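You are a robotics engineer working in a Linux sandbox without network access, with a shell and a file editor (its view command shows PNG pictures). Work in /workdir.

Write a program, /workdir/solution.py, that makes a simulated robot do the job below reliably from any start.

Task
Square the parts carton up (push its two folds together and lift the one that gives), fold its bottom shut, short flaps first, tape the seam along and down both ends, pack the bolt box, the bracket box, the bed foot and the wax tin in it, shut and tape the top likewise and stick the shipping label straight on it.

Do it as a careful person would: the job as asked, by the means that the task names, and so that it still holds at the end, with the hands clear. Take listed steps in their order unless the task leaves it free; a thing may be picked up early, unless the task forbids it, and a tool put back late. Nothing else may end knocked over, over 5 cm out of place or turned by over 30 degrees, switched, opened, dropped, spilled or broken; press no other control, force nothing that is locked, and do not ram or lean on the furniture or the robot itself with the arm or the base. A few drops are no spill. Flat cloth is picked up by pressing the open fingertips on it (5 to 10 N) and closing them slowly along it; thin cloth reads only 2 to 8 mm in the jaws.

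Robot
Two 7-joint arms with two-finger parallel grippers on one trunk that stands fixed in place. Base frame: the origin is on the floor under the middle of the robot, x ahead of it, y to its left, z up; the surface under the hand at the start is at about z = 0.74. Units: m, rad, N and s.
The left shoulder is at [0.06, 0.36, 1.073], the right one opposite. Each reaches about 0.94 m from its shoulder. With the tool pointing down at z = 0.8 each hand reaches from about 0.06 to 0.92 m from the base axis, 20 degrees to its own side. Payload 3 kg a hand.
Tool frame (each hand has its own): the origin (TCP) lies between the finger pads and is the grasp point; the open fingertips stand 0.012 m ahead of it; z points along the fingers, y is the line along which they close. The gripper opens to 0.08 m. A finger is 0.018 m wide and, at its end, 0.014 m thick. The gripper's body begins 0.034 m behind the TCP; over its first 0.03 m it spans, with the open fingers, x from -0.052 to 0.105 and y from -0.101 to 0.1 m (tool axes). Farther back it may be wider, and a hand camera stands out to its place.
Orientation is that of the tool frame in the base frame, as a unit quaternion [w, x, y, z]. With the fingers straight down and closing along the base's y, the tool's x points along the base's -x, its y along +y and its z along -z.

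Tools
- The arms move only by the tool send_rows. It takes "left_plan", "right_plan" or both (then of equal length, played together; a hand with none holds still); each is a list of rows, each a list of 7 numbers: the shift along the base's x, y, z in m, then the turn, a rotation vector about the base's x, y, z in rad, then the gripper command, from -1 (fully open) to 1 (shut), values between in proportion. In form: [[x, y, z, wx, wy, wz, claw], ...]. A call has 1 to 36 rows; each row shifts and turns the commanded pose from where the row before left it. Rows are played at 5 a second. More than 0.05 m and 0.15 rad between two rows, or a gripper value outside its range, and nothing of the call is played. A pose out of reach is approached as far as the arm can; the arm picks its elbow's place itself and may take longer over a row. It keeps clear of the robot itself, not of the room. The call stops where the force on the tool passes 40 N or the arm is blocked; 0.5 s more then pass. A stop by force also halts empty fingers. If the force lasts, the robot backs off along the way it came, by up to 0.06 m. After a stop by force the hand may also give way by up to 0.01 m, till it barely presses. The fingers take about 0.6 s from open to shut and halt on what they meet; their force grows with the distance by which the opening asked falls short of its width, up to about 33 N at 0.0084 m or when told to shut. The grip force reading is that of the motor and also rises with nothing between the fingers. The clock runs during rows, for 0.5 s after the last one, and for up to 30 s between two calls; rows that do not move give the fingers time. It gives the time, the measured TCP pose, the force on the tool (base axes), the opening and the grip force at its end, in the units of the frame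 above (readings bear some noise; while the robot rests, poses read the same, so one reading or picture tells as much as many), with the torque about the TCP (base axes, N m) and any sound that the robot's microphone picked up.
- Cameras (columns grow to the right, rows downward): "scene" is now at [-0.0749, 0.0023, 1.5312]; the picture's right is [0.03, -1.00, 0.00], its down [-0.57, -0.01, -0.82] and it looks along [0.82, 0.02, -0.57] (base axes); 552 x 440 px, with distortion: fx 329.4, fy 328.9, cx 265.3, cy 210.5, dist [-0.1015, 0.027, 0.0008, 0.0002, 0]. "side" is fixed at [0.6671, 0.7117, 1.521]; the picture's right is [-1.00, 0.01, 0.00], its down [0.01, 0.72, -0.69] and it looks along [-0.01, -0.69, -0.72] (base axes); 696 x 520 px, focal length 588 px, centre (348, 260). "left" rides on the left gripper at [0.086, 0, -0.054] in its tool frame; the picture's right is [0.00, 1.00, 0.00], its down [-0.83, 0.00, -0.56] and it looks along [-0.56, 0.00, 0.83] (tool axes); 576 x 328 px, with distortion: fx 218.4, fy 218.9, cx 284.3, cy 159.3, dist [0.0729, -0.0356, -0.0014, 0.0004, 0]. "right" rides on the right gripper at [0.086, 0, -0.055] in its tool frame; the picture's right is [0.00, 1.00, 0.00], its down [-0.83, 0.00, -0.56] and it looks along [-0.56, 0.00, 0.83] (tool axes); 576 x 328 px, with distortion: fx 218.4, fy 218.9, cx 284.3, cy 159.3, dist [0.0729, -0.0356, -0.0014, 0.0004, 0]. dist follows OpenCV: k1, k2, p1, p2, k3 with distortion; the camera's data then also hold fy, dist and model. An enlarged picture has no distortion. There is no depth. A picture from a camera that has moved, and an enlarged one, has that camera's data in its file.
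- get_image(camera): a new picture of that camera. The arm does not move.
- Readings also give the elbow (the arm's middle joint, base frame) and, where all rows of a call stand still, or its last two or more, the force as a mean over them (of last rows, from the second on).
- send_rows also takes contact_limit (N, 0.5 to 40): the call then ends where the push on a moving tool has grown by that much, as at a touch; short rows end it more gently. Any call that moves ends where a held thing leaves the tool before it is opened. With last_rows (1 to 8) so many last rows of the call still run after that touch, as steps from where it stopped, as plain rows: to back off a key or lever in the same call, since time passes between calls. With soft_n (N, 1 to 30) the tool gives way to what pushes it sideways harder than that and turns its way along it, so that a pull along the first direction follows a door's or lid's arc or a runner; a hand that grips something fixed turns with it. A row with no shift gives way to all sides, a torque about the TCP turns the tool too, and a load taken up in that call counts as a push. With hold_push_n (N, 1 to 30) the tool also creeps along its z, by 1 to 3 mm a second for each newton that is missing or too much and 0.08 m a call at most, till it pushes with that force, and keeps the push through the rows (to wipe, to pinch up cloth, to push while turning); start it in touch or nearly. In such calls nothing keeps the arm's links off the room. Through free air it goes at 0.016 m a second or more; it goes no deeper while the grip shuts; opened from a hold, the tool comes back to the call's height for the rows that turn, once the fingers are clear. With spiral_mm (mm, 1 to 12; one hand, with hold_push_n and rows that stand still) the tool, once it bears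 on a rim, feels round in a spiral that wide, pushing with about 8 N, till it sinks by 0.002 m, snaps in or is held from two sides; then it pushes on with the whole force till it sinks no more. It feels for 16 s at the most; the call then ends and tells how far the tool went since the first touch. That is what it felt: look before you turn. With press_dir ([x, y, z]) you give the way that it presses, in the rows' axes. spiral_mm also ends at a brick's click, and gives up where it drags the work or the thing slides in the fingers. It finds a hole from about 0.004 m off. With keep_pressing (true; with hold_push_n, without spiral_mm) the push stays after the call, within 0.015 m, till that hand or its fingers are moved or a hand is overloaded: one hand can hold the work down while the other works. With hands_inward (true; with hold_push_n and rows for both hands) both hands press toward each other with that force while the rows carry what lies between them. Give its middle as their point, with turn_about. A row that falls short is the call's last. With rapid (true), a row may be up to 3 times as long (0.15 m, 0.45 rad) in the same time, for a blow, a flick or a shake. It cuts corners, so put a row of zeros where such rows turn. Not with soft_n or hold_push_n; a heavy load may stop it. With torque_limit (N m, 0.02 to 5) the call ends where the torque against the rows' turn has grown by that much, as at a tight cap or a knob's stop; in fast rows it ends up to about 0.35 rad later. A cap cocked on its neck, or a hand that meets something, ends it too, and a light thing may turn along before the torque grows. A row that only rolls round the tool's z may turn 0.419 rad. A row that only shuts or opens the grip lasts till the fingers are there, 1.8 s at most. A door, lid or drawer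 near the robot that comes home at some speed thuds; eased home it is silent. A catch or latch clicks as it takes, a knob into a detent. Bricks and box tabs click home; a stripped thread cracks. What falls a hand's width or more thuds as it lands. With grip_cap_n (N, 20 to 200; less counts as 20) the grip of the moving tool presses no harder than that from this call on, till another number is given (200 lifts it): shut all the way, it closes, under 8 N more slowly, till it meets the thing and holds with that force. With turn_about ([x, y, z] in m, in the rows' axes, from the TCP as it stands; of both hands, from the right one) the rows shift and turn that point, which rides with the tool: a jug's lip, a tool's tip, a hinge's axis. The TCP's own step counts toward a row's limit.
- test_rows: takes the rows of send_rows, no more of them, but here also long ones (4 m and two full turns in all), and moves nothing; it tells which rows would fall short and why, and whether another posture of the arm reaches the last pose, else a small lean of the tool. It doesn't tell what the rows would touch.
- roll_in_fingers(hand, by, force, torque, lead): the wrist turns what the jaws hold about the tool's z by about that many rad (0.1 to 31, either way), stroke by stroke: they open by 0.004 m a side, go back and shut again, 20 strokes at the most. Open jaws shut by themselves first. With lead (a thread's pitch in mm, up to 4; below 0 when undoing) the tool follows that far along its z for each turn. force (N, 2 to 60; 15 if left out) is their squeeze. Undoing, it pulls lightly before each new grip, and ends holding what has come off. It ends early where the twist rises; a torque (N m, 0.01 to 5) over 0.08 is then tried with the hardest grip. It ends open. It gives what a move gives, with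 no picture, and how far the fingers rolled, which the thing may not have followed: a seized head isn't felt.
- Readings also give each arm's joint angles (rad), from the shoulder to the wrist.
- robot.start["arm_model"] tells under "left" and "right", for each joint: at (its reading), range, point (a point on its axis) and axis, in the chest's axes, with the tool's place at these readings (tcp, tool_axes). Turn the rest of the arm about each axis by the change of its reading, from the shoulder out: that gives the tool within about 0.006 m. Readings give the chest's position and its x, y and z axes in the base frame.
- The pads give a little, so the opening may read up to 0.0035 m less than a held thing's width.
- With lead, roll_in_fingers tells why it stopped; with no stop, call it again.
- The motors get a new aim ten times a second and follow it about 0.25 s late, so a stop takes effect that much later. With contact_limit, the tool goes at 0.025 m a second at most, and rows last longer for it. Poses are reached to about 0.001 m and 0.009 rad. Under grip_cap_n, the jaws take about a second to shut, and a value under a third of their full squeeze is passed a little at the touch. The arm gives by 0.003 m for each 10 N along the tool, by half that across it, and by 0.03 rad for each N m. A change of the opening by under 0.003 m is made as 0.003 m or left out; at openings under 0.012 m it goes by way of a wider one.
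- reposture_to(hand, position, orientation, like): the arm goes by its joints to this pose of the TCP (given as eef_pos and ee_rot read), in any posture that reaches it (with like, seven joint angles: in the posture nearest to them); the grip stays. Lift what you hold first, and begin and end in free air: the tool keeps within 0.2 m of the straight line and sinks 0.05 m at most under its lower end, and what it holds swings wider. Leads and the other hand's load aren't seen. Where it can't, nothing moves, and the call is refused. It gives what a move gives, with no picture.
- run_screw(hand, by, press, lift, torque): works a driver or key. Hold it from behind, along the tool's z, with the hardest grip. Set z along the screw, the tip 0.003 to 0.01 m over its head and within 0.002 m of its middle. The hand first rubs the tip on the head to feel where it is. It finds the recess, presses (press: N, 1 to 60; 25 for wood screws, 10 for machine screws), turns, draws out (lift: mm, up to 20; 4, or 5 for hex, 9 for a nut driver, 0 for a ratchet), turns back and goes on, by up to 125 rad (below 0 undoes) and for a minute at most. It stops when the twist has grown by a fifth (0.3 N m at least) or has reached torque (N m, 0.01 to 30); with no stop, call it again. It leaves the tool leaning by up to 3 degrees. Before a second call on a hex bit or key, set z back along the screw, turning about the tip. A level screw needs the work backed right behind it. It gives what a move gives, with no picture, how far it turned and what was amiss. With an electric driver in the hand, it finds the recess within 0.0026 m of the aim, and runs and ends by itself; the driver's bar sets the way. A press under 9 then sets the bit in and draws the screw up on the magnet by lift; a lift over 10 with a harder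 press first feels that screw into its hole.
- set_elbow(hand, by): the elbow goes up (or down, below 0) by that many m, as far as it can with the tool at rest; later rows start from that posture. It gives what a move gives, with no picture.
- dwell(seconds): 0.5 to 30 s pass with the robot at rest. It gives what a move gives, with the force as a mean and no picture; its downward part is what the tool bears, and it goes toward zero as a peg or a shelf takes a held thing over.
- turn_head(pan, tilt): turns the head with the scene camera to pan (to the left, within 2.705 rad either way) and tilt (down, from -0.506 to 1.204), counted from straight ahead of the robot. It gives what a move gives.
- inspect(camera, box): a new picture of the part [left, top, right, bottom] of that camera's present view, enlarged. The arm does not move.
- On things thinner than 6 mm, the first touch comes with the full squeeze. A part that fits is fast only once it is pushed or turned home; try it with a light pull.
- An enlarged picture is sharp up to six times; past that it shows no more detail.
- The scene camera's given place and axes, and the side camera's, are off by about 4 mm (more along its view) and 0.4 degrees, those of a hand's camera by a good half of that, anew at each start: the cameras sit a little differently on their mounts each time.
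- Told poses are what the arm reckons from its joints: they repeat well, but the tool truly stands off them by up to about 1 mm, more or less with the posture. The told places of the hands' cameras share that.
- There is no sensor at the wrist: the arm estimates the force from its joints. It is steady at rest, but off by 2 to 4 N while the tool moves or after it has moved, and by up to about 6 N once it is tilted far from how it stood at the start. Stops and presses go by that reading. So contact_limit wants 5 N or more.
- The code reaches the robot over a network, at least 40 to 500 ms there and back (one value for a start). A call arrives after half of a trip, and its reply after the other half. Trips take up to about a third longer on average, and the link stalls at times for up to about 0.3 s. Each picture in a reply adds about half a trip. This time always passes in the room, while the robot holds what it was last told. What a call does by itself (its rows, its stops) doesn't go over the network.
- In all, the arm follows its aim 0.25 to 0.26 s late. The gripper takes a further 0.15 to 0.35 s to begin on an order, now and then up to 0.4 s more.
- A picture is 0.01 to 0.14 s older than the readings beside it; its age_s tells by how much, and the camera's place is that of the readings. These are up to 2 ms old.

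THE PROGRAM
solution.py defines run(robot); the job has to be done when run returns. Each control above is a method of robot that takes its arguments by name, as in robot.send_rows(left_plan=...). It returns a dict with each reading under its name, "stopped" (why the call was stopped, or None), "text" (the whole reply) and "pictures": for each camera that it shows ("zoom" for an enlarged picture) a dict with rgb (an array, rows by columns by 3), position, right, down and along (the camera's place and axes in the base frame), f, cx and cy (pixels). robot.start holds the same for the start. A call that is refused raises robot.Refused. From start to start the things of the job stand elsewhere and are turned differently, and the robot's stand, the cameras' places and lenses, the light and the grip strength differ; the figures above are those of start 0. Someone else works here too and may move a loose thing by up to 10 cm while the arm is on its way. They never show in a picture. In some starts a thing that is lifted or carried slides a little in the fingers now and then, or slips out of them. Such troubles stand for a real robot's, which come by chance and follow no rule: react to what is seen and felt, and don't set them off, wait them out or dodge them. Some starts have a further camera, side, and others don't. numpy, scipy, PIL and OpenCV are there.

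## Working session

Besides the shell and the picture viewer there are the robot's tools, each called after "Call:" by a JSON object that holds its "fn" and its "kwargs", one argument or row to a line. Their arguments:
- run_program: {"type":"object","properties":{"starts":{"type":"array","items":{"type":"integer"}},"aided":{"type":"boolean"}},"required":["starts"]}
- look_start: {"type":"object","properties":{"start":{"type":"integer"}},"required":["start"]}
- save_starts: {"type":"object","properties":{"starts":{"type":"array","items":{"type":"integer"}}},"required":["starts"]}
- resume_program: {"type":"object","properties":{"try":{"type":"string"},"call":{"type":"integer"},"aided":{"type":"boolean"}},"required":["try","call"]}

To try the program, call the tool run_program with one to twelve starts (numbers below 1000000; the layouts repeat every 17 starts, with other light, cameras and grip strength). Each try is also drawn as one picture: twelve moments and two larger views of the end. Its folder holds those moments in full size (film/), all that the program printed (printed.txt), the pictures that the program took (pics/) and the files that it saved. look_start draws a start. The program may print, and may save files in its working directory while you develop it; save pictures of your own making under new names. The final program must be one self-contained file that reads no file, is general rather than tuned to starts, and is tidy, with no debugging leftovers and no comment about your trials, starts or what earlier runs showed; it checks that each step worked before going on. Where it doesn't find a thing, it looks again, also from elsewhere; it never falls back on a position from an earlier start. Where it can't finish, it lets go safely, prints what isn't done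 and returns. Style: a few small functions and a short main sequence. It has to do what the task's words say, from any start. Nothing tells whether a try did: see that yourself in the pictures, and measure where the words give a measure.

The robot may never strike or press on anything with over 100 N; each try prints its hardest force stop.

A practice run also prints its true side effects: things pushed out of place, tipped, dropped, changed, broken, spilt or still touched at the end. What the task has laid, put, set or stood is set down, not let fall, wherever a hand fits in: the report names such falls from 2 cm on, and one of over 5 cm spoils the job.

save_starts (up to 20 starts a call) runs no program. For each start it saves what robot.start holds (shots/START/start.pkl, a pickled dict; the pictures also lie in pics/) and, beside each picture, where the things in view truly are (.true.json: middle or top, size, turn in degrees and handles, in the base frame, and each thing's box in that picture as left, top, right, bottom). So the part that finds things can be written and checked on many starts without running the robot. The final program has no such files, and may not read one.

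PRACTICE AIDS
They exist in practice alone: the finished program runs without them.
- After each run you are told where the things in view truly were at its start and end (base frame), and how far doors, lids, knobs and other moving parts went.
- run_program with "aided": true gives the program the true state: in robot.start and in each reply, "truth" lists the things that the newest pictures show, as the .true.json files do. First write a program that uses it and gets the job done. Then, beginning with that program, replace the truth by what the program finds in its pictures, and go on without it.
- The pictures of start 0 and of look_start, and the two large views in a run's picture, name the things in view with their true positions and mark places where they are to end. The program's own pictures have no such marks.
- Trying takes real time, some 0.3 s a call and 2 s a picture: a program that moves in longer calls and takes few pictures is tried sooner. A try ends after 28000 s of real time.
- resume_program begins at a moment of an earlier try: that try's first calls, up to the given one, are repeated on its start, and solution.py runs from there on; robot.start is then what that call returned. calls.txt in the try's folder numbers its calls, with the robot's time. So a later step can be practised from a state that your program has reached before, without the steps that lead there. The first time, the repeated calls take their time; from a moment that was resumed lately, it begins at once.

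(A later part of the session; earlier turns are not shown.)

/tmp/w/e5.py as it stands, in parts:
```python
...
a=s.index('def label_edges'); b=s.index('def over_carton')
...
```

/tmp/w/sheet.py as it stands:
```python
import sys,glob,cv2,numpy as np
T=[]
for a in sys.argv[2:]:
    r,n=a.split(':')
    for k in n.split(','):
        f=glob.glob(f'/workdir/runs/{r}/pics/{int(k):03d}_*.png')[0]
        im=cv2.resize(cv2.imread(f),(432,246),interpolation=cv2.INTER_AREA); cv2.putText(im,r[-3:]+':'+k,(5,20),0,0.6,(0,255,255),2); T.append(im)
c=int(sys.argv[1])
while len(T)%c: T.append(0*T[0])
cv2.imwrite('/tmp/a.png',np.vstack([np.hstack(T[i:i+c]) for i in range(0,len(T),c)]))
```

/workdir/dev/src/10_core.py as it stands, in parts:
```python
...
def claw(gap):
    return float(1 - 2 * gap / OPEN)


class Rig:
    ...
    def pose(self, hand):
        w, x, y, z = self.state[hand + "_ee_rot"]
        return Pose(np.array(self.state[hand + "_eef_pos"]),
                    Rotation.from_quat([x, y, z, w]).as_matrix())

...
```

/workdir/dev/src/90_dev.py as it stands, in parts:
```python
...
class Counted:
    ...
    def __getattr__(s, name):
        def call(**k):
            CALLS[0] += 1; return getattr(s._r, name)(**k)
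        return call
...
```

```bash
cd /workdir; python /tmp/w/sheet.py 4 078_start251:297,301,313,334,348,349,364,381,414,415,481,482 078_start253:205,235,250,265 2>&1 | tail -1; ls runs/078_start253/pics | grep png | awk -F_ '$1>200 && $1<285' | tr '\n' ' ' | sed 's/.png//g; s/_left/L/g; s/_right/R/g'
```

```text
205L 206R 208R 211R 220L 221R 223R 226R 235L 236R 238L 242L 250L 251R 253L 257L 265L 266R 269R 272R 280L 281R 
```

View /tmp/a.png

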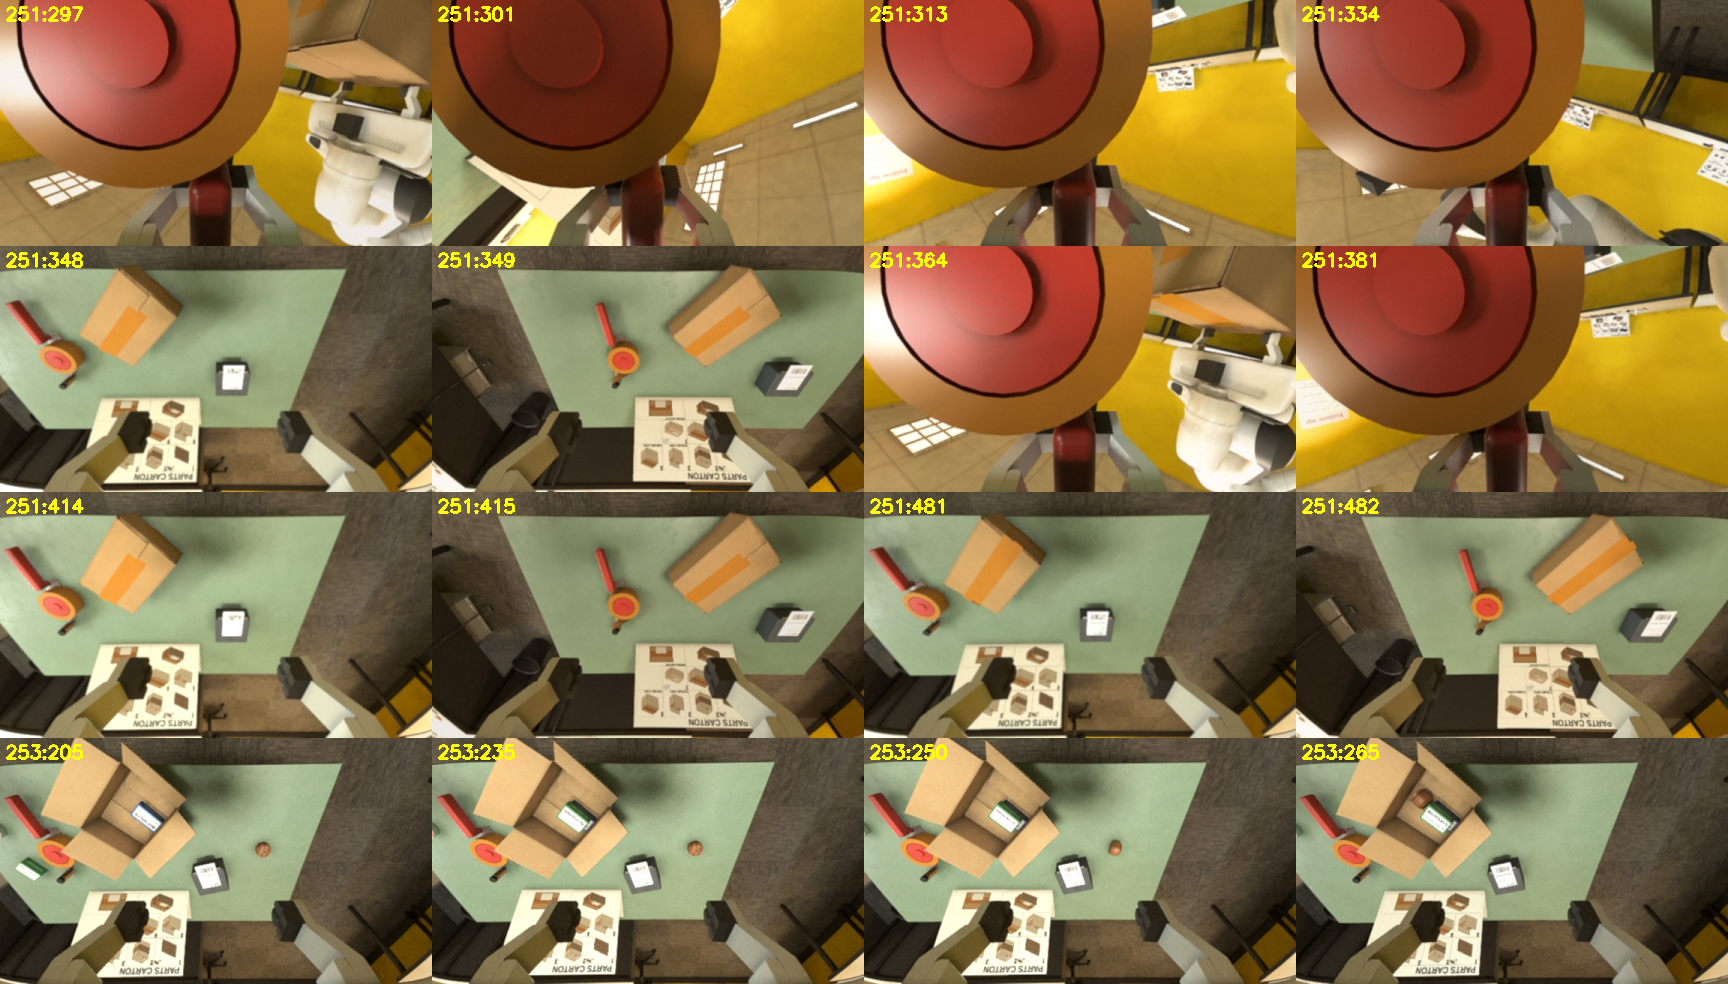

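```bash
cd /workdir; python - <<'E'
import glob
def T(run): return {int(l.split()[0]):(float(l.split()[1]),l.split()[3]) for l in open('runs/%s/calls.txt'%run) if l[0].isdigit()}
import numpy as np
for run in sorted(glob.glob('runs/078_start*')):
    t=T(run[5:]); n=max(t)
    for k in range(1,n-20):
        if [t[k+i][1] for i in range(4)]==['send_rows','set_elbow','dwell','get_image'] and t[k-1][1]=='set_elbow':
            j=k+4; o=[]
            while t[j][1]!='dwell': o.append('%s%.1f'%('E' if t[j][1]=='set_elbow' else '',t[j][0]-t[j-1][0])); j+=1
            print(run[-3:],k+4,*o)
E
python - <<'E'
import cv2,glob,numpy as np
T=[cv2.resize(cv2.imread(glob.glob('/workdir/runs/078_start251/pics/%d_*.png'%n)[0])[20:180,310:490],None,fx=2.6,fy=2.6,interpolation=cv2.INTER_CUBIC) for n in (349,415,482)]
cv2.imwrite('/tmp/a.png',np.hstack(T))
E
```

```text
242 114 1.0 0.8 2.0 5.2 E1.1 1.4 0.8 3.2 8.1 1.1 0.9 0.7 0.8 2.2 2.8 1.2 3.2 1.6
242 295 1.1 0.8 2.0 5.3 E1.3 1.4 0.8 3.2 7.8 1.2 0.8 0.8 0.8 0.8 2.2 2.8 1.2 2.6 1.6
243 86 1.3 1.0 2.2 5.5 E1.3 1.6 1.0 3.4 8.0 1.3 1.0 1.0 0.9 1.0 2.4 3.0 1.3 2.9 1.8
243 289 1.3 1.0 2.1 5.6 E1.5 1.6 0.9 3.4 8.0 1.3 1.2 0.9 1.0 1.0 1.0 2.4 3.0 1.4 2.6 1.8
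244 86 1.4 2.2 5.7 E1.3 1.6 1.0 3.4 8.0 1.4 0.9 1.1 1.0 2.4 3.1 1.3 2.8 1.8
244 260 1.4 2.2 6.2 E1.5 1.6 0.9 3.5 8.1 1.3 1.1 1.1 2.5 3.0 1.4 2.9 1.8
245 99 1.1 2.0 5.3 E1.2 1.4 0.8 3.3 7.8 1.2 1.0 0.8 1.0 2.2 2.8 2.0 2.8 1.7
245 272 1.1 0.8 2.0 5.2 E1.5 1.4 0.8 3.3 7.9 1.2 0.9 0.8 2.2 2.9 1.2 2.8 1.6
246 99 1.4 2.2 5.5 E1.2 1.6 1.2 3.4 8.1 1.3 1.1 0.9 1.0 1.1 2.4 3.0 2.1 2.9 1.9
246 273 1.4 2.2 5.6 E1.4 1.6 1.1 3.4 8.0 1.3 1.1 1.0 2.4 3.0 1.4 2.9 1.7
247 99 1.1 0.9 2.1 5.5 E1.2 1.4 0.9 3.3 7.9 1.2 0.9 0.9 0.9 0.8 2.3 3.1 1.3 2.6 1.6
247 274 1.2 0.9 2.1 5.4 E1.4 1.5 0.9 3.5 7.9 1.3 0.9 0.9 0.9 0.9 2.3 2.8 1.3 2.9 1.6
248 98 1.3 1.0 2.1 5.2 E1.3 1.5 3.3 7.9 1.4 0.9 0.9 2.3 3.0 1.3 3.2 1.7
248 270 1.2 2.1 6.1 E1.5 1.5 0.9 3.3 7.9 1.3 0.9 0.9 0.9 2.3 2.9 1.3 2.8 1.7
249 95 1.2 0.9 2.1 5.4 E1.2 1.5 0.8 3.3 7.9 1.3 0.9 0.8 0.9 2.3 3.1 1.3 3.2 1.7
249 277 1.3 0.9 2.1 6.1 E1.4 1.5 0.9 3.2 8.0 1.3 0.9 0.9 0.9 0.9 2.2 2.9 1.3 2.7 1.7
250 86 1.1 2.0 5.4 E1.1 1.4 0.8 3.3 7.8 1.0 0.8 0.8 2.3 2.8 1.2 2.5 1.6
250 258 1.1 2.0 5.4 E1.3 1.4 0.8 3.3 7.8 1.2 0.8 0.8 2.2 2.8 1.2 2.7 1.6
251 99 1.1 2.0 5.4 E1.2 1.4 0.8 3.3 7.8 1.2 1.5 0.9 0.8 2.2 2.8 1.3 2.8 1.6
251 272 1.1 2.0 5.2 E1.4 1.4 0.9 3.2 7.8 1.3 0.8 0.8 0.8 2.2 3.0 1.3 2.6 1.7
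251 336 1.1 2.0 5.3 E1.4 1.4 0.8 3.2 7.8 1.0 0.9 0.8 2.2 2.8 1.3 2.7 1.6
251 399 1.1 2.0 5.4 E1.3 1.5 0.9 3.2 7.9 1.2 0.9 0.8 0.8 2.2 2.9 1.2 2.6 1.6
252 140 1.8 1.2 2.4 5.5 E1.5 1.7 1.1 3.6 8.2 1.6 1.2 1.1 1.2 1.2 2.5 3.1 1.5 2.9 2.0
252 315 1.6 1.1 2.4 5.5 E1.7 1.8 1.1 3.5 8.3 1.6 1.3 1.2 1.2 1.1 2.6 3.3 1.6 2.9 2.0
253 85 1.3 2.1 5.5 E1.2 1.5 1.0 3.3 7.9 1.2 0.9 0.9 2.4 2.9 1.3 2.9 1.7
253 285 1.3 2.1 5.5 E1.5 1.5 0.9 3.4 7.9 1.3 1.0 0.9 2.3 3.0 1.3 2.7 1.7
```

View /tmp/a.png

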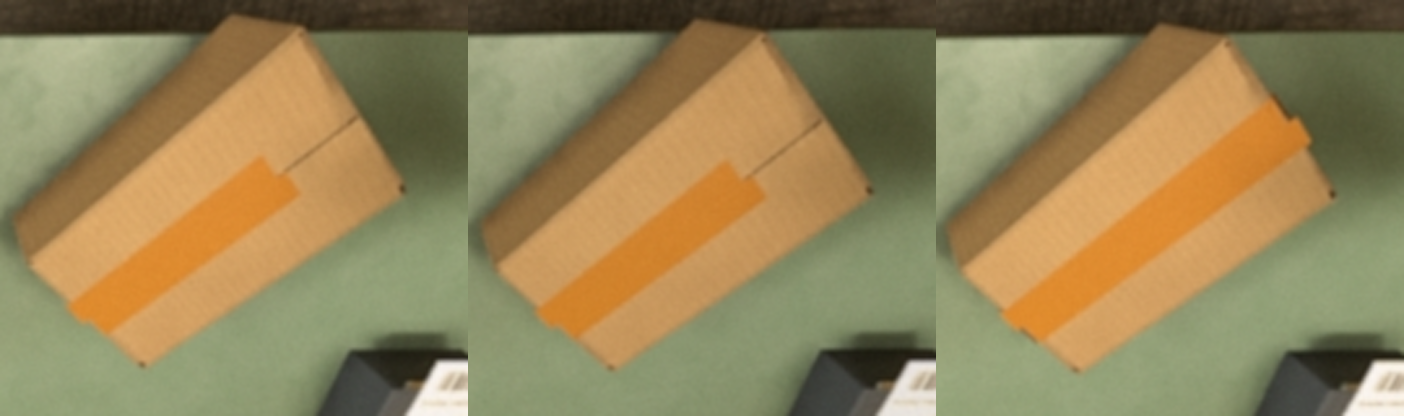

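```bash
cd /workdir; rm -rf /tmp/w/slots; mkdir -p /tmp/w/slots; cat > dev/t36.py <<'E'

LAST=6
CASES=[(0,0.8),(1,0.4),(1,0.9),(3,0.9),(5,0.5),(12,0.3),(12,0.6),(12,0.9),(13,0.15),(13,0.5),(13,0.8),(14,0.4)]
CASE=[None]; COUNT=[-1]; ARMED=[False]
def prepare(job):
    for k,c in enumerate(CASES):
        try: os.mkdir('/tmp/w/slots/%d'%k); CASE[0]=c; break
        except OSError: pass
    if CASE[0] is None: CASE[0]=CASES[int(1e4*job.rig.pose('left').p[0])%12]; log('no slot')
    log('! CASE',CASE[0])
    robot=job.rig.robot; send=robot.__getattr__('send_rows')
    def send_rows(**k):
        plan=k.get('right_plan'); names=[]; f=sys._getframe(1)
        while f: names.append(f.f_code.co_name); f=f.f_back
        if not CASE[0] or not plan or 'press' in names or not {'lift_gun','lay_tape','lay_gun_down'}&set(names): return send(**k)
        COUNT[0]+=1
        if COUNT[0]!=CASE[0][0]: return send(**k)
        n=int(len(plan)*CASE[0][1]); CASE[0]=None
        rows=plan[:max(n-1,0)]+[r[:6]+[claw(0.03)] for r in (plan+[[0.0]*7]*3)[max(n-1,0):n+2]]
        send(right_plan=rows); st=dict(send(right_plan=[[0.0]*6+[1.0]]*4))
        log('! LET GO',names[3],n,len(plan),'gap',st['right_finger_gap'])
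        st['stopped']='let go for practice'; return st
    robot.send_rows=send_rows
E
dev/mk t36.py
```

```text
(no output)
```

Call:
{"fn": "run_program", "kwargs": {
  "starts": [300,301,302,303,304,305,306,307,308,309,310,311],
  "aided": true
}}

```text
start 300: the program ran to its end; ended at 398 s after 191 calls; force stops 0; side effects: none; picture: runs/079_start300/film.png
truly, at the start (base frame, m): parts carton middle [0.699, -0.121, 0.743], turned -113.0 degrees; bolt box middle [0.747, 0.271, 0.756], turned 21.0 degrees; parts carton inside top [0.657, -0.105, 0.82], turned -113.0 degrees; bracket box middle [0.755, -0.56, 0.757], turned -68.0 degrees; bed foot middle [0.858, 0.355, 0.758], turned 97.0 degrees; wax tin middle [0.632, -0.541, 0.752], turned -118.0 degrees; shipping label middle [0.886, 0.173, 0.815], turned -95.0 degrees; parts carton back bottom flap middle [0.559, -0.226, 0.751], turned to 0.0 degrees (shut 90.0, open 0.0); parts carton back wall middle [0.641, -0.26, 0.751], turned to 178.0 degrees (shut 90.0, open 0.0); parts carton front bottom flap middle [0.617, -0.087, 0.743], turned to 0.0 degrees (shut 90.0, open 0.0); parts carton back top flap middle [0.723, -0.294, 0.752], turned to 0.0 degrees (shut 90.0, open 0.0); parts carton left bottom flap middle [0.634, -0.056, 0.75], turned to 0.0 degrees (shut 90.0, open 0.0); parts carton left wall middle [0.712, -0.089, 0.75], turned to 2.0 degrees (shut 90.0, open 0.0); red tape gun middle [0.764, -0.371, 0.769], turned 10.0 degrees; parts carton front top flap middle [0.781, -0.156, 0.744], turned to 0.0 degrees (shut 90.0, open 0.0); parts carton left top flap middle [0.791, -0.122, 0.751], turned to 0.0 degrees (shut 90.0, open 0.0)
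truly, at the end (base frame, m): parts carton middle [0.593, -0.001, 0.866], turned -52.0 degrees; bolt box middle [0.747, 0.271, 0.756], turned 21.0 degrees; parts carton inside top [0.654, 0.046, 0.911], turned -52.0 degrees; bracket box middle [0.755, -0.56, 0.757], turned -68.0 degrees; bed foot middle [0.858, 0.355, 0.758], turned 97.0 degrees; wax tin middle [0.632, -0.541, 0.752], turned -118.0 degrees; shipping label middle [0.886, 0.173, 0.815], turned -95.0 degrees; parts carton left bottom flap middle [0.609, 0.102, 0.912], turned to 91.8 degrees (shut 90.0, open 0.0); parts carton right bottom flap middle [0.702, -0.014, 0.908], turned to 98.1 degrees (shut 90.0, open 0.0); parts carton left wall middle [0.587, 0.132, 0.866], turned to 88.1 degrees (shut 90.0, open 0.0); parts carton right wall middle [0.724, -0.044, 0.866], turned to 88.1 degrees (shut 90.0, open 0.0); parts carton front bottom flap middle [0.624, 0.022, 0.917], turned to 90.3 degrees (shut 90.0, open 0.0); parts carton back bottom flap middle [0.687, 0.066, 0.917], turned to 90.5 degrees (shut 90.0, open 0.0); parts carton back wall middle [0.718, 0.089, 0.866], turned to 91.9 degrees (shut 90.0, open 0.0); parts carton left top flap middle [0.587, 0.132, 0.782], turned to 0.0 degrees (shut 90.0, open 0.0); parts carton right top flap middle [0.724, -0.044, 0.782], turned to 0.4 degrees (shut 90.0, open 0.0)
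truly, parts that move: parts carton back bottom flap turns from 90 (shut) to 0 (open) degrees: 0 at the start, -2.4 to 90.5 on the way, 90.5 at the end; parts carton back wall turns from 90 (shut) to 0 (open) degrees: 178 at the start, 45 to 178 on the way, 91.9 at the end; parts carton front bottom flap turns from 90 (shut) to 0 (open) degrees: 0 at the start, -1.4 to 90.4 on the way, 90.3 at the end; parts carton back top flap turns from 90 (shut) to 0 (open) degrees: 0 at the start, -1 to 1.3 on the way, 1.3 at the end; parts carton left bottom flap turns from 90 (shut) to 0 (open) degrees: 0 at the start, -0.1 to 153.5 on the way, 91.8 at the end; parts carton left wall turns from 90 (shut) to 0 (open) degrees: 2 at the start, 2 to 135.1 on the way, 88.1 at the end; parts carton front top flap turns from 90 (shut) to 0 (open) degrees: 0 at the start, 0 to 1.6 on the way, 1 at the end; parts carton left top flap turns from 90 (shut) to 0 (open) degrees: 0 at the start, 0 to 0 on the way, 0 at the end

start 301: the program ran to its end; ended at 352 s after 159 calls; force stops 0; side effects: none; picture: runs/079_start301/film.png
truly, at the start (base frame, m): parts carton middle [0.715, 0.045, 0.742], turned -90.0 degrees; bolt box middle [0.611, 0.328, 0.756], turned -166.0 degrees; parts carton inside top [0.67, 0.045, 0.818], turned -90.0 degrees; bracket box middle [0.864, -0.484, 0.757], turned 118.0 degrees; bed foot middle [0.852, 0.394, 0.758], turned -37.0 degrees; wax tin middle [0.68, -0.487, 0.752], turned 27.0 degrees; shipping label middle [0.856, 0.28, 0.815], turned -90.0 degrees; parts carton back bottom flap middle [0.626, -0.105, 0.751], turned to 0.0 degrees (shut 90.0, open 0.0); parts carton back wall middle [0.715, -0.105, 0.751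], turned to 178.0 degrees (shut 90.0, open 0.0); red tape gun middle [0.764, -0.321, 0.769], turned 10.0 degrees; parts carton front bottom flap middle [0.626, 0.045, 0.742], turned to 0.0 degrees (shut 90.0, open 0.0); parts carton back top flap middle [0.804, -0.105, 0.751], turned to 0.0 degrees (shut 90.0, open 0.0); parts carton left bottom flap middle [0.63, 0.08, 0.748], turned to 0.0 degrees (shut 90.0, open 0.0); parts carton left wall middle [0.715, 0.08, 0.748], turned to 2.0 degrees (shut 90.0, open 0.0); label feeder middle [0.886, 0.28, 0.777], turned -90.0 degrees; parts carton left top flap middle [0.8, 0.08, 0.748], turned to 0.0 degrees (shut 90.0, open 0.0)
truly, at the end (base frame, m): parts carton middle [0.586, 0.014, 0.866], turned -50.0 degrees; bolt box middle [0.611, 0.328, 0.756], turned -166.0 degrees; parts carton inside top [0.645, 0.063, 0.911], turned -50.0 degrees; bracket box middle [0.864, -0.484, 0.757], turned 118.0 degrees; bed foot middle [0.852, 0.394, 0.758], turned -37.0 degrees; wax tin middle [0.68, -0.487, 0.752], turned 27.0 degrees; shipping label middle [0.856, 0.28, 0.815], turned -90.0 degrees; parts carton right bottom flap middle [0.695, 0.005, 0.908], turned to 98.3 degrees (shut 90.0, open 0.0); parts carton left bottom flap middle [0.599, 0.116, 0.912], turned to 91.6 degrees (shut 90.0, open 0.0); parts carton right wall middle [0.718, -0.025, 0.866], turned to 87.5 degrees (shut 90.0, open 0.0); parts carton left wall middle [0.576, 0.147, 0.866], turned to 87.5 degrees (shut 90.0, open 0.0); parts carton front bottom flap middle [0.615, 0.038, 0.917], turned to 90.3 degrees (shut 90.0, open 0.0); parts carton back bottom flap middle [0.679, 0.083, 0.917], turned to 90.5 degrees (shut 90.0, open 0.0); parts carton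 back wall middle [0.708, 0.107, 0.866], turned to 92.5 degrees (shut 90.0, open 0.0); parts carton right top flap middle [0.718, -0.025, 0.782], turned to 1.4 degrees (shut 90.0, open 0.0); parts carton left top flap middle [0.576, 0.147, 0.782], turned to 0.0 degrees (shut 90.0, open 0.0)
truly, parts that move: parts carton back bottom flap turns from 90 (shut) to 0 (open) degrees: 0 at the start, -2.3 to 90.5 on the way, 90.5 at the end; parts carton back wall turns from 90 (shut) to 0 (open) degrees: 178 at the start, 45 to 178 on the way, 92.5 at the end; parts carton front bottom flap turns from 90 (shut) to 0 (open) degrees: 0 at the start, -1.5 to 90.4 on the way, 90.3 at the end; parts carton back top flap turns from 90 (shut) to 0 (open) degrees: 0 at the start, 0 to 2.4 on the way, 1.5 at the end; parts carton left bottom flap turns from 90 (shut) to 0 (open) degrees: 0 at the start, 0 to 152.6 on the way, 91.6 at the end; parts carton left wall turns from 90 (shut) to 0 (open) degrees: 2 at the start, 2 to 135.1 on the way, 87.5 at the end; parts carton left top flap turns from 90 (shut) to 0 (open) degrees: 0 at the start, 0 to 0 on the way, 0 at the end; parts carton front top flap turns from 90 (shut) to 0 (open) degrees: 0 at the start, 0 to 1.1 on the way, 0.9 at the end

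start 302: the program ran to its end; ended at 438 s after 211 calls; force stops 0; side effects: none; picture: runs/079_start302/film.png
truly, at the start (base frame, m): parts carton middle [0.715, 0.095, 0.742], turned -90.0 degrees; bolt box middle [0.813, 0.473, 0.756], turned -8.0 degrees; parts carton inside top [0.67, 0.095, 0.818], turned -90.0 degrees; bracket box middle [0.711, -0.484, 0.757], turned -121.0 degrees; bed foot middle [0.626, 0.328, 0.758], turned 38.0 degrees; wax tin middle [0.847, -0.43, 0.752], turned 155.0 degrees; shipping label middle [0.856, 0.33, 0.815], turned -90.0 degrees; parts carton back bottom flap middle [0.626, -0.055, 0.751], turned to 0.0 degrees (shut 90.0, open 0.0); parts carton left bottom flap middle [0.63, 0.13, 0.748], turned to 0.0 degrees (shut 90.0, open 0.0); parts carton back wall middle [0.715, -0.055, 0.751], turned to 178.0 degrees (shut 90.0, open 0.0); parts carton left wall middle [0.715, 0.13, 0.748], turned to 2.0 degrees (shut 90.0, open 0.0); parts carton front bottom flap middle [0.626, 0.095, 0.742], turned to 0.0 degrees (shut 90.0, open 0.0); red tape gun middle [0.764, -0.271, 0.769], turned 10.0 degrees; label feeder middle [0.886, 0.33, 0.777], turned -90.0 degrees; parts carton left top flap middle [0.8, 0.13, 0.748], turned to 0.0 degrees (shut 90.0, open 0.0); parts carton back top flap middle [0.804, -0.055, 0.751], turned to 0.0 degrees (shut 90.0, open 0.0)
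truly, at the end (base frame, m): parts carton middle [0.594, -0.001, 0.866], turned -49.0 degrees; bolt box middle [0.823, 0.506, 0.756], turned 68.0 degrees; parts carton inside top [0.652, 0.049, 0.911], turned -49.0 degrees; bracket box middle [0.711, -0.484, 0.757], turned -121.0 degrees; bed foot middle [0.626, 0.328, 0.758], turned 38.0 degrees; wax tin middle [0.798, -0.41, 0.752], turned 153.0 degrees; shipping label middle [0.856, 0.33, 0.815], turned -90.0 degrees; parts carton right bottom flap middle [0.704, -0.008, 0.908], turned to 97.8 degrees (shut 90.0, open 0.0); parts carton left bottom flap middle [0.604, 0.101, 0.913], turned to 90.1 degrees (shut 90.0, open 0.0); parts carton left wall middle [0.58, 0.131, 0.866], turned to 87.4 degrees (shut 90.0, open 0.0); parts carton right wall middle [0.728, -0.037, 0.866], turned to 87.4 degrees (shut 90.0, open 0.0); parts carton front bottom flap middle [0.623, 0.024, 0.917], turned to 90.3 degrees (shut 90.0, open 0.0); parts carton back bottom flap middle [0.685, 0.07, 0.917], turned to 90.3 degrees (shut 90.0, open 0.0); parts carton back wall middle [0.714, 0.095, 0.866], turned to 92.6 degrees (shut 90.0, open 0.0); red tape gun middle [0.763, -0.273, 0.769], turned 11.0 degrees; parts carton left top flap middle [0.58, 0.131, 0.782], turned to 0.0 degrees (shut 90.0, open 0.0)
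truly, parts that move: parts carton back bottom flap turns from 90 (shut) to 0 (open) degrees: 0 at the start, -2.3 to 90.3 on the way, 90.3 at the end; parts carton left bottom flap turns from 90 (shut) to 0 (open) degrees: 0 at the start, 0 to 151 on the way, 90.1 at the end; parts carton back wall turns from 90 (shut) to 0 (open) degrees: 178 at the start, 45 to 178 on the way, 92.6 at the end; parts carton left wall turns from 90 (shut) to 0 (open) degrees: 2 at the start, 2 to 135.1 on the way, 87.4 at the end; parts carton front bottom flap turns from 90 (shut) to 0 (open) degrees: 0 at the start, -1.5 to 90.4 on the way, 90.3 at the end; parts carton left top flap turns from 90 (shut) to 0 (open) degrees: 0 at the start, 0 to 0 on the way, 0 at the end; parts carton back top flap turns from 90 (shut) to 0 (open) degrees: 0 at the start, 0 to 1.6 on the way, 1.6 at the end; parts carton front top flap turns from 90 (shut) to 0 (open) degrees: 0 at the start, 0 to 1.2 on the way, 0.7 at the end

start 303: the program ran to its end; ended at 427 s after 211 calls; force stops 0; side effects: none; picture: runs/079_start303/film.png
truly, at the start (base frame, m): parts carton middle [0.715, 0.095, 0.742], turned -90.0 degrees; bolt box middle [0.91, 0.174, 0.756], turned -165.0 degrees; parts carton inside top [0.67, 0.095, 0.818], turned -90.0 degrees; bracket box middle [0.879, -0.418, 0.757], turned 89.0 degrees; bed foot middle [0.792, 0.47, 0.758], turned 39.0 degrees; wax tin middle [0.799, -0.483, 0.752], turned 31.0 degrees; shipping label middle [0.856, 0.33, 0.815], turned -90.0 degrees; parts carton right bottom flap middle [0.63, -0.09, 0.744], turned to -0.0 degrees (shut 90.0, open 0.0); parts carton back bottom flap middle [0.626, -0.055, 0.751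], turned to 0.0 degrees (shut 90.0, open 0.0); parts carton back wall middle [0.715, -0.055, 0.751], turned to 178.0 degrees (shut 90.0, open 0.0); red tape gun middle [0.764, -0.271, 0.769], turned 10.0 degrees; parts carton back top flap middle [0.804, -0.055, 0.751], turned to 0.0 degrees (shut 90.0, open 0.0); parts carton front bottom flap middle [0.626, 0.095, 0.742], turned to 0.0 degrees (shut 90.0, open 0.0); parts carton left bottom flap middle [0.63, 0.13, 0.748], turned to 0.0 degrees (shut 90.0, open 0.0); parts carton left wall middle [0.715, 0.13, 0.748], turned to 2.0 degrees (shut 90.0, open 0.0); parts carton front top flap middle [0.804, 0.095, 0.742], turned to 0.0 degrees (shut 90.0, open 0.0)
truly, at the end (base frame, m): parts carton middle [0.597, -0.005, 0.866], turned -49.0 degrees; bolt box middle [0.66, 0.345, 0.756], turned -108.0 degrees; parts carton inside top [0.654, 0.046, 0.911], turned -49.0 degrees; bracket box middle [0.662, -0.459, 0.757], turned 89.0 degrees; bed foot middle [0.792, 0.47, 0.758], turned 39.0 degrees; wax tin middle [0.799, -0.483, 0.752], turned 31.0 degrees; shipping label middle [0.856, 0.33, 0.815], turned -90.0 degrees; parts carton left bottom flap middle [0.606, 0.098, 0.912], turned to 91.3 degrees (shut 90.0, open 0.0); parts carton right bottom flap middle [0.706, -0.011, 0.909], turned to 96.5 degrees (shut 90.0, open 0.0); parts carton left wall middle [0.582, 0.128, 0.866], turned to 87.5 degrees (shut 90.0, open 0.0); parts carton right wall middle [0.73, -0.04, 0.866], turned to 87.5 degrees (shut 90.0, open 0.0); parts carton front bottom flap middle [0.625, 0.021, 0.917], turned to 90.3 degrees (shut 90.0, open 0.0); parts carton back bottom flap middle [0.687, 0.067, 0.917], turned to 90.5 degrees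 (shut 90.0, open 0.0); parts carton back wall middle [0.716, 0.092, 0.866], turned to 92.5 degrees (shut 90.0, open 0.0); red tape gun middle [0.765, -0.271, 0.769], turned 10.0 degrees; parts carton left top flap middle [0.582, 0.128, 0.782], turned to 0.0 degrees (shut 90.0, open 0.0)
truly, parts that move: parts carton right bottom flap turns from 90 (shut) to 0 (open) degrees: -0 at the start, -0 to 170 on the way, 96.5 at the end; parts carton back bottom flap turns from 90 (shut) to 0 (open) degrees: 0 at the start, -2.3 to 90.5 on the way, 90.5 at the end; parts carton back wall turns from 90 (shut) to 0 (open) degrees: 178 at the start, 45 to 178 on the way, 92.5 at the end; parts carton back top flap turns from 90 (shut) to 0 (open) degrees: 0 at the start, -0.3 to 1.2 on the way, 1.2 at the end; parts carton front bottom flap turns from 90 (shut) to 0 (open) degrees: 0 at the start, -1.5 to 90.4 on the way, 90.3 at the end; parts carton left bottom flap turns from 90 (shut) to 0 (open) degrees: 0 at the start, 0 to 156.4 on the way, 91.3 at the end; parts carton left wall turns from 90 (shut) to 0 (open) degrees: 2 at the start, 2 to 135.1 on the way, 87.5 at the end; parts carton front top flap turns from 90 (shut) to 0 (open) degrees: 0 at the start, 0 to 1.6 on the way, 1.3 at the end

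start 304: the program ran to its end; ended at 303 s after 144 calls; force stops 0; side effects: none; picture: runs/079_start304/film.png
truly, at the start (base frame, m): parts carton middle [0.703, 0.102, 0.742], turned -83.0 degrees; bolt box middle [0.658, 0.331, 0.756], turned -15.0 degrees; parts carton inside top [0.659, 0.096, 0.818], turned -83.0 degrees; bracket box middle [0.888, -0.417, 0.757], turned 34.0 degrees; bed foot middle [0.801, 0.445, 0.758], turned 31.0 degrees; wax tin middle [0.731, -0.453, 0.752], turned 152.0 degrees; shipping label middle [0.879, 0.248, 0.815], turned -75.0 degrees; red tape gun middle [0.764, -0.271, 0.769], turned 10.0 degrees; parts carton right bottom flap middle [0.642, -0.092, 0.744], turned to -0.0 degrees (shut 90.0, open 0.0); parts carton back bottom flap middle [0.633, -0.058, 0.751], turned to 0.0 degrees (shut 90.0, open 0.0); parts carton back wall middle [0.721, -0.047, 0.751], turned to 178.0 degrees (shut 90.0, open 0.0); parts carton left bottom flap middle [0.614, 0.126, 0.748], turned to 0.0 degrees (shut 90.0, open 0.0); parts carton right top flap middle [0.81, -0.071, 0.744], turned to -0.0 degrees (shut 90.0, open 0.0); parts carton back top flap middle [0.81, -0.036, 0.751], turned to 0.0 degrees (shut 90.0, open 0.0); parts carton left wall middle [0.699, 0.137, 0.748], turned to 2.0 degrees (shut 90.0, open 0.0); parts carton front bottom flap middle [0.615, 0.091, 0.742], turned to 0.0 degrees (shut 90.0, open 0.0)
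truly, at the end (base frame, m): parts carton middle [0.634, -0.007, 0.866], turned -38.0 degrees; bolt box middle [0.658, 0.331, 0.756], turned -15.0 degrees; parts carton inside top [0.681, 0.054, 0.911], turned -38.0 degrees; bracket box middle [0.888, -0.417, 0.757], turned 34.0 degrees; bed foot middle [0.801, 0.445, 0.758], turned 31.0 degrees; wax tin middle [0.731, -0.453, 0.752], turned 152.0 degrees; shipping label middle [0.879, 0.248, 0.815], turned -75.0 degrees; parts carton right bottom flap middle [0.743, 0.008, 0.908], turned to 97.9 degrees (shut 90.0, open 0.0); parts carton left bottom flap middle [0.625, 0.096, 0.912], turned to 91.3 degrees (shut 90.0, open 0.0); parts carton left wall middle [0.595, 0.121, 0.866], turned to 87.7 degrees (shut 90.0, open 0.0); parts carton right wall middle [0.772, -0.016, 0.866], turned to 87.7 degrees (shut 90.0, open 0.0); parts carton front bottom flap middle [0.658, 0.023, 0.917], turned to 90.3 degrees (shut 90.0, open 0.0); parts carton back bottom flap middle [0.71, 0.081, 0.917], turned to 90.4 degrees (shut 90.0, open 0.0); parts carton back wall middle [0.733, 0.111, 0.866], turned to 92.3 degrees (shut 90.0, open 0.0); red tape gun middle [0.768, -0.271, 0.769], turned 10.0 degrees; parts carton left top flap middle [0.595, 0.121, 0.782], turned to 0.0 degrees (shut 90.0, open 0.0)
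truly, parts that move: parts carton right bottom flap turns from 90 (shut) to 0 (open) degrees: -0 at the start, -0 to 172 on the way, 97.9 at the end; parts carton back bottom flap turns from 90 (shut) to 0 (open) degrees: 0 at the start, -2.4 to 90.5 on the way, 90.4 at the end; parts carton back wall turns from 90 (shut) to 0 (open) degrees: 178 at the start, 45 to 178 on the way, 92.3 at the end; parts carton left bottom flap turns from 90 (shut) to 0 (open) degrees: 0 at the start, 0 to 155.3 on the way, 91.3 at the end; parts carton right top flap turns from 90 (shut) to 0 (open) degrees: -0 at the start, -0 to -0 on the way, -0 at the end; parts carton back top flap turns from 90 (shut) to 0 (open) degrees: 0 at the start, 0 to 1.9 on the way, 1.4 at the end; parts carton left wall turns from 90 (shut) to 0 (open) degrees: 2 at the start, 2 to 135.1 on the way, 87.7 at the end; parts carton front bottom flap turns from 90 (shut) to 0 (open) degrees: 0 at the start, -1.3 to 90.4 on the way, 90.3 at the end

start 305: the program ran to its end; ended at 425 s after 169 calls; force stops 0; side effects: none; picture: runs/079_start305/film.png
truly, at the start (base frame, m): bolt box middle [0.63, 0.309, 0.756], turned -1.0 degrees; parts carton inside top [0.659, 0.089, 0.818], turned -104.0 degrees; bracket box middle [0.932, -0.466, 0.757], turned 107.0 degrees; bed foot middle [0.684, 0.436, 0.758], turned -20.0 degrees; wax tin middle [0.618, -0.452, 0.752], turned 54.0 degrees; shipping label middle [0.843, 0.324, 0.815], turned -125.0 degrees; parts carton back bottom flap middle [0.58, -0.046, 0.751], turned to 0.0 degrees (shut 90.0, open 0.0); parts carton back wall middle [0.666, -0.067, 0.751], turned to 178.0 degrees (shut 90.0, open 0.0); parts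 carton back top flap middle [0.753, -0.089, 0.751], turned to 0.0 degrees (shut 90.0, open 0.0); parts carton left bottom flap middle [0.629, 0.133, 0.748], turned to 0.0 degrees (shut 90.0, open 0.0); parts carton front bottom flap middle [0.616, 0.1, 0.742], turned to 0.0 degrees (shut 90.0, open 0.0); red tape gun middle [0.764, -0.271, 0.769], turned 10.0 degrees; parts carton left wall middle [0.711, 0.112, 0.748], turned to 2.0 degrees (shut 90.0, open 0.0); parts carton front top flap middle [0.789, 0.057, 0.742], turned to 0.0 degrees (shut 90.0, open 0.0); parts carton left top flap middle [0.793, 0.092, 0.748], turned to 0.0 degrees (shut 90.0, open 0.0)
truly, at the end (base frame, m): parts carton middle [0.63, -0.017, 0.866], turned -43.0 degrees; bolt box middle [0.621, 0.301, 0.756], turned 44.0 degrees; parts carton inside top [0.682, 0.039, 0.911], turned -43.0 degrees; bracket box middle [0.865, -0.46, 0.757], turned 123.0 degrees; bed foot middle [0.684, 0.436, 0.758], turned -20.0 degrees; wax tin middle [0.618, -0.452, 0.752], turned 54.0 degrees; shipping label middle [0.843, 0.324, 0.815], turned -125.0 degrees; parts carton left bottom flap middle [0.63, 0.087, 0.912], turned to 92.0 degrees (shut 90.0, open 0.0); parts carton right bottom flap middle [0.74, -0.012, 0.907], turned to 100.1 degrees (shut 90.0, open 0.0); parts carton left wall middle [0.603, 0.114, 0.866], turned to 87.6 degrees (shut 90.0, open 0.0); parts carton right wall middle [0.766, -0.039, 0.866], turned to 87.6 degrees (shut 90.0, open 0.0); parts carton front bottom flap middle [0.656, 0.011, 0.917], turned to 90.3 degrees (shut 90.0, open 0.0); parts carton back bottom flap middle [0.713, 0.063, 0.917], turned to 90.5 degrees (shut 90.0, open 0.0); parts carton back wall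 middle [0.739, 0.091, 0.866], turned to 92.4 degrees (shut 90.0, open 0.0); red tape gun middle [0.774, -0.269, 0.769], turned 10.0 degrees; parts carton left top flap middle [0.603, 0.114, 0.782], turned to 0.0 degrees (shut 90.0, open 0.0)
truly, parts that move: parts carton back bottom flap turns from 90 (shut) to 0 (open) degrees: 0 at the start, -2.3 to 90.6 on the way, 90.5 at the end; parts carton back wall turns from 90 (shut) to 0 (open) degrees: 178 at the start, 45 to 178 on the way, 92.4 at the end; parts carton back top flap turns from 90 (shut) to 0 (open) degrees: 0 at the start, -0.5 to 1 on the way, 1 at the end; parts carton left bottom flap turns from 90 (shut) to 0 (open) degrees: 0 at the start, 0 to 150.5 on the way, 92 at the end; parts carton front bottom flap turns from 90 (shut) to 0 (open) degrees: 0 at the start, -1.4 to 90.4 on the way, 90.3 at the end; parts carton left wall turns from 90 (shut) to 0 (open) degrees: 2 at the start, 2 to 135.1 on the way, 87.6 at the end; parts carton front top flap turns from 90 (shut) to 0 (open) degrees: 0 at the start, 0 to 2.4 on the way, 0.9 at the end; parts carton left top flap turns from 90 (shut) to 0 (open) degrees: 0 at the start, 0 to 0 on the way, 0 at the end

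start 306: the program ran to its end; ended at 406 s after 193 calls; force stops 0; side effects: none; picture: runs/079_start306/film.png
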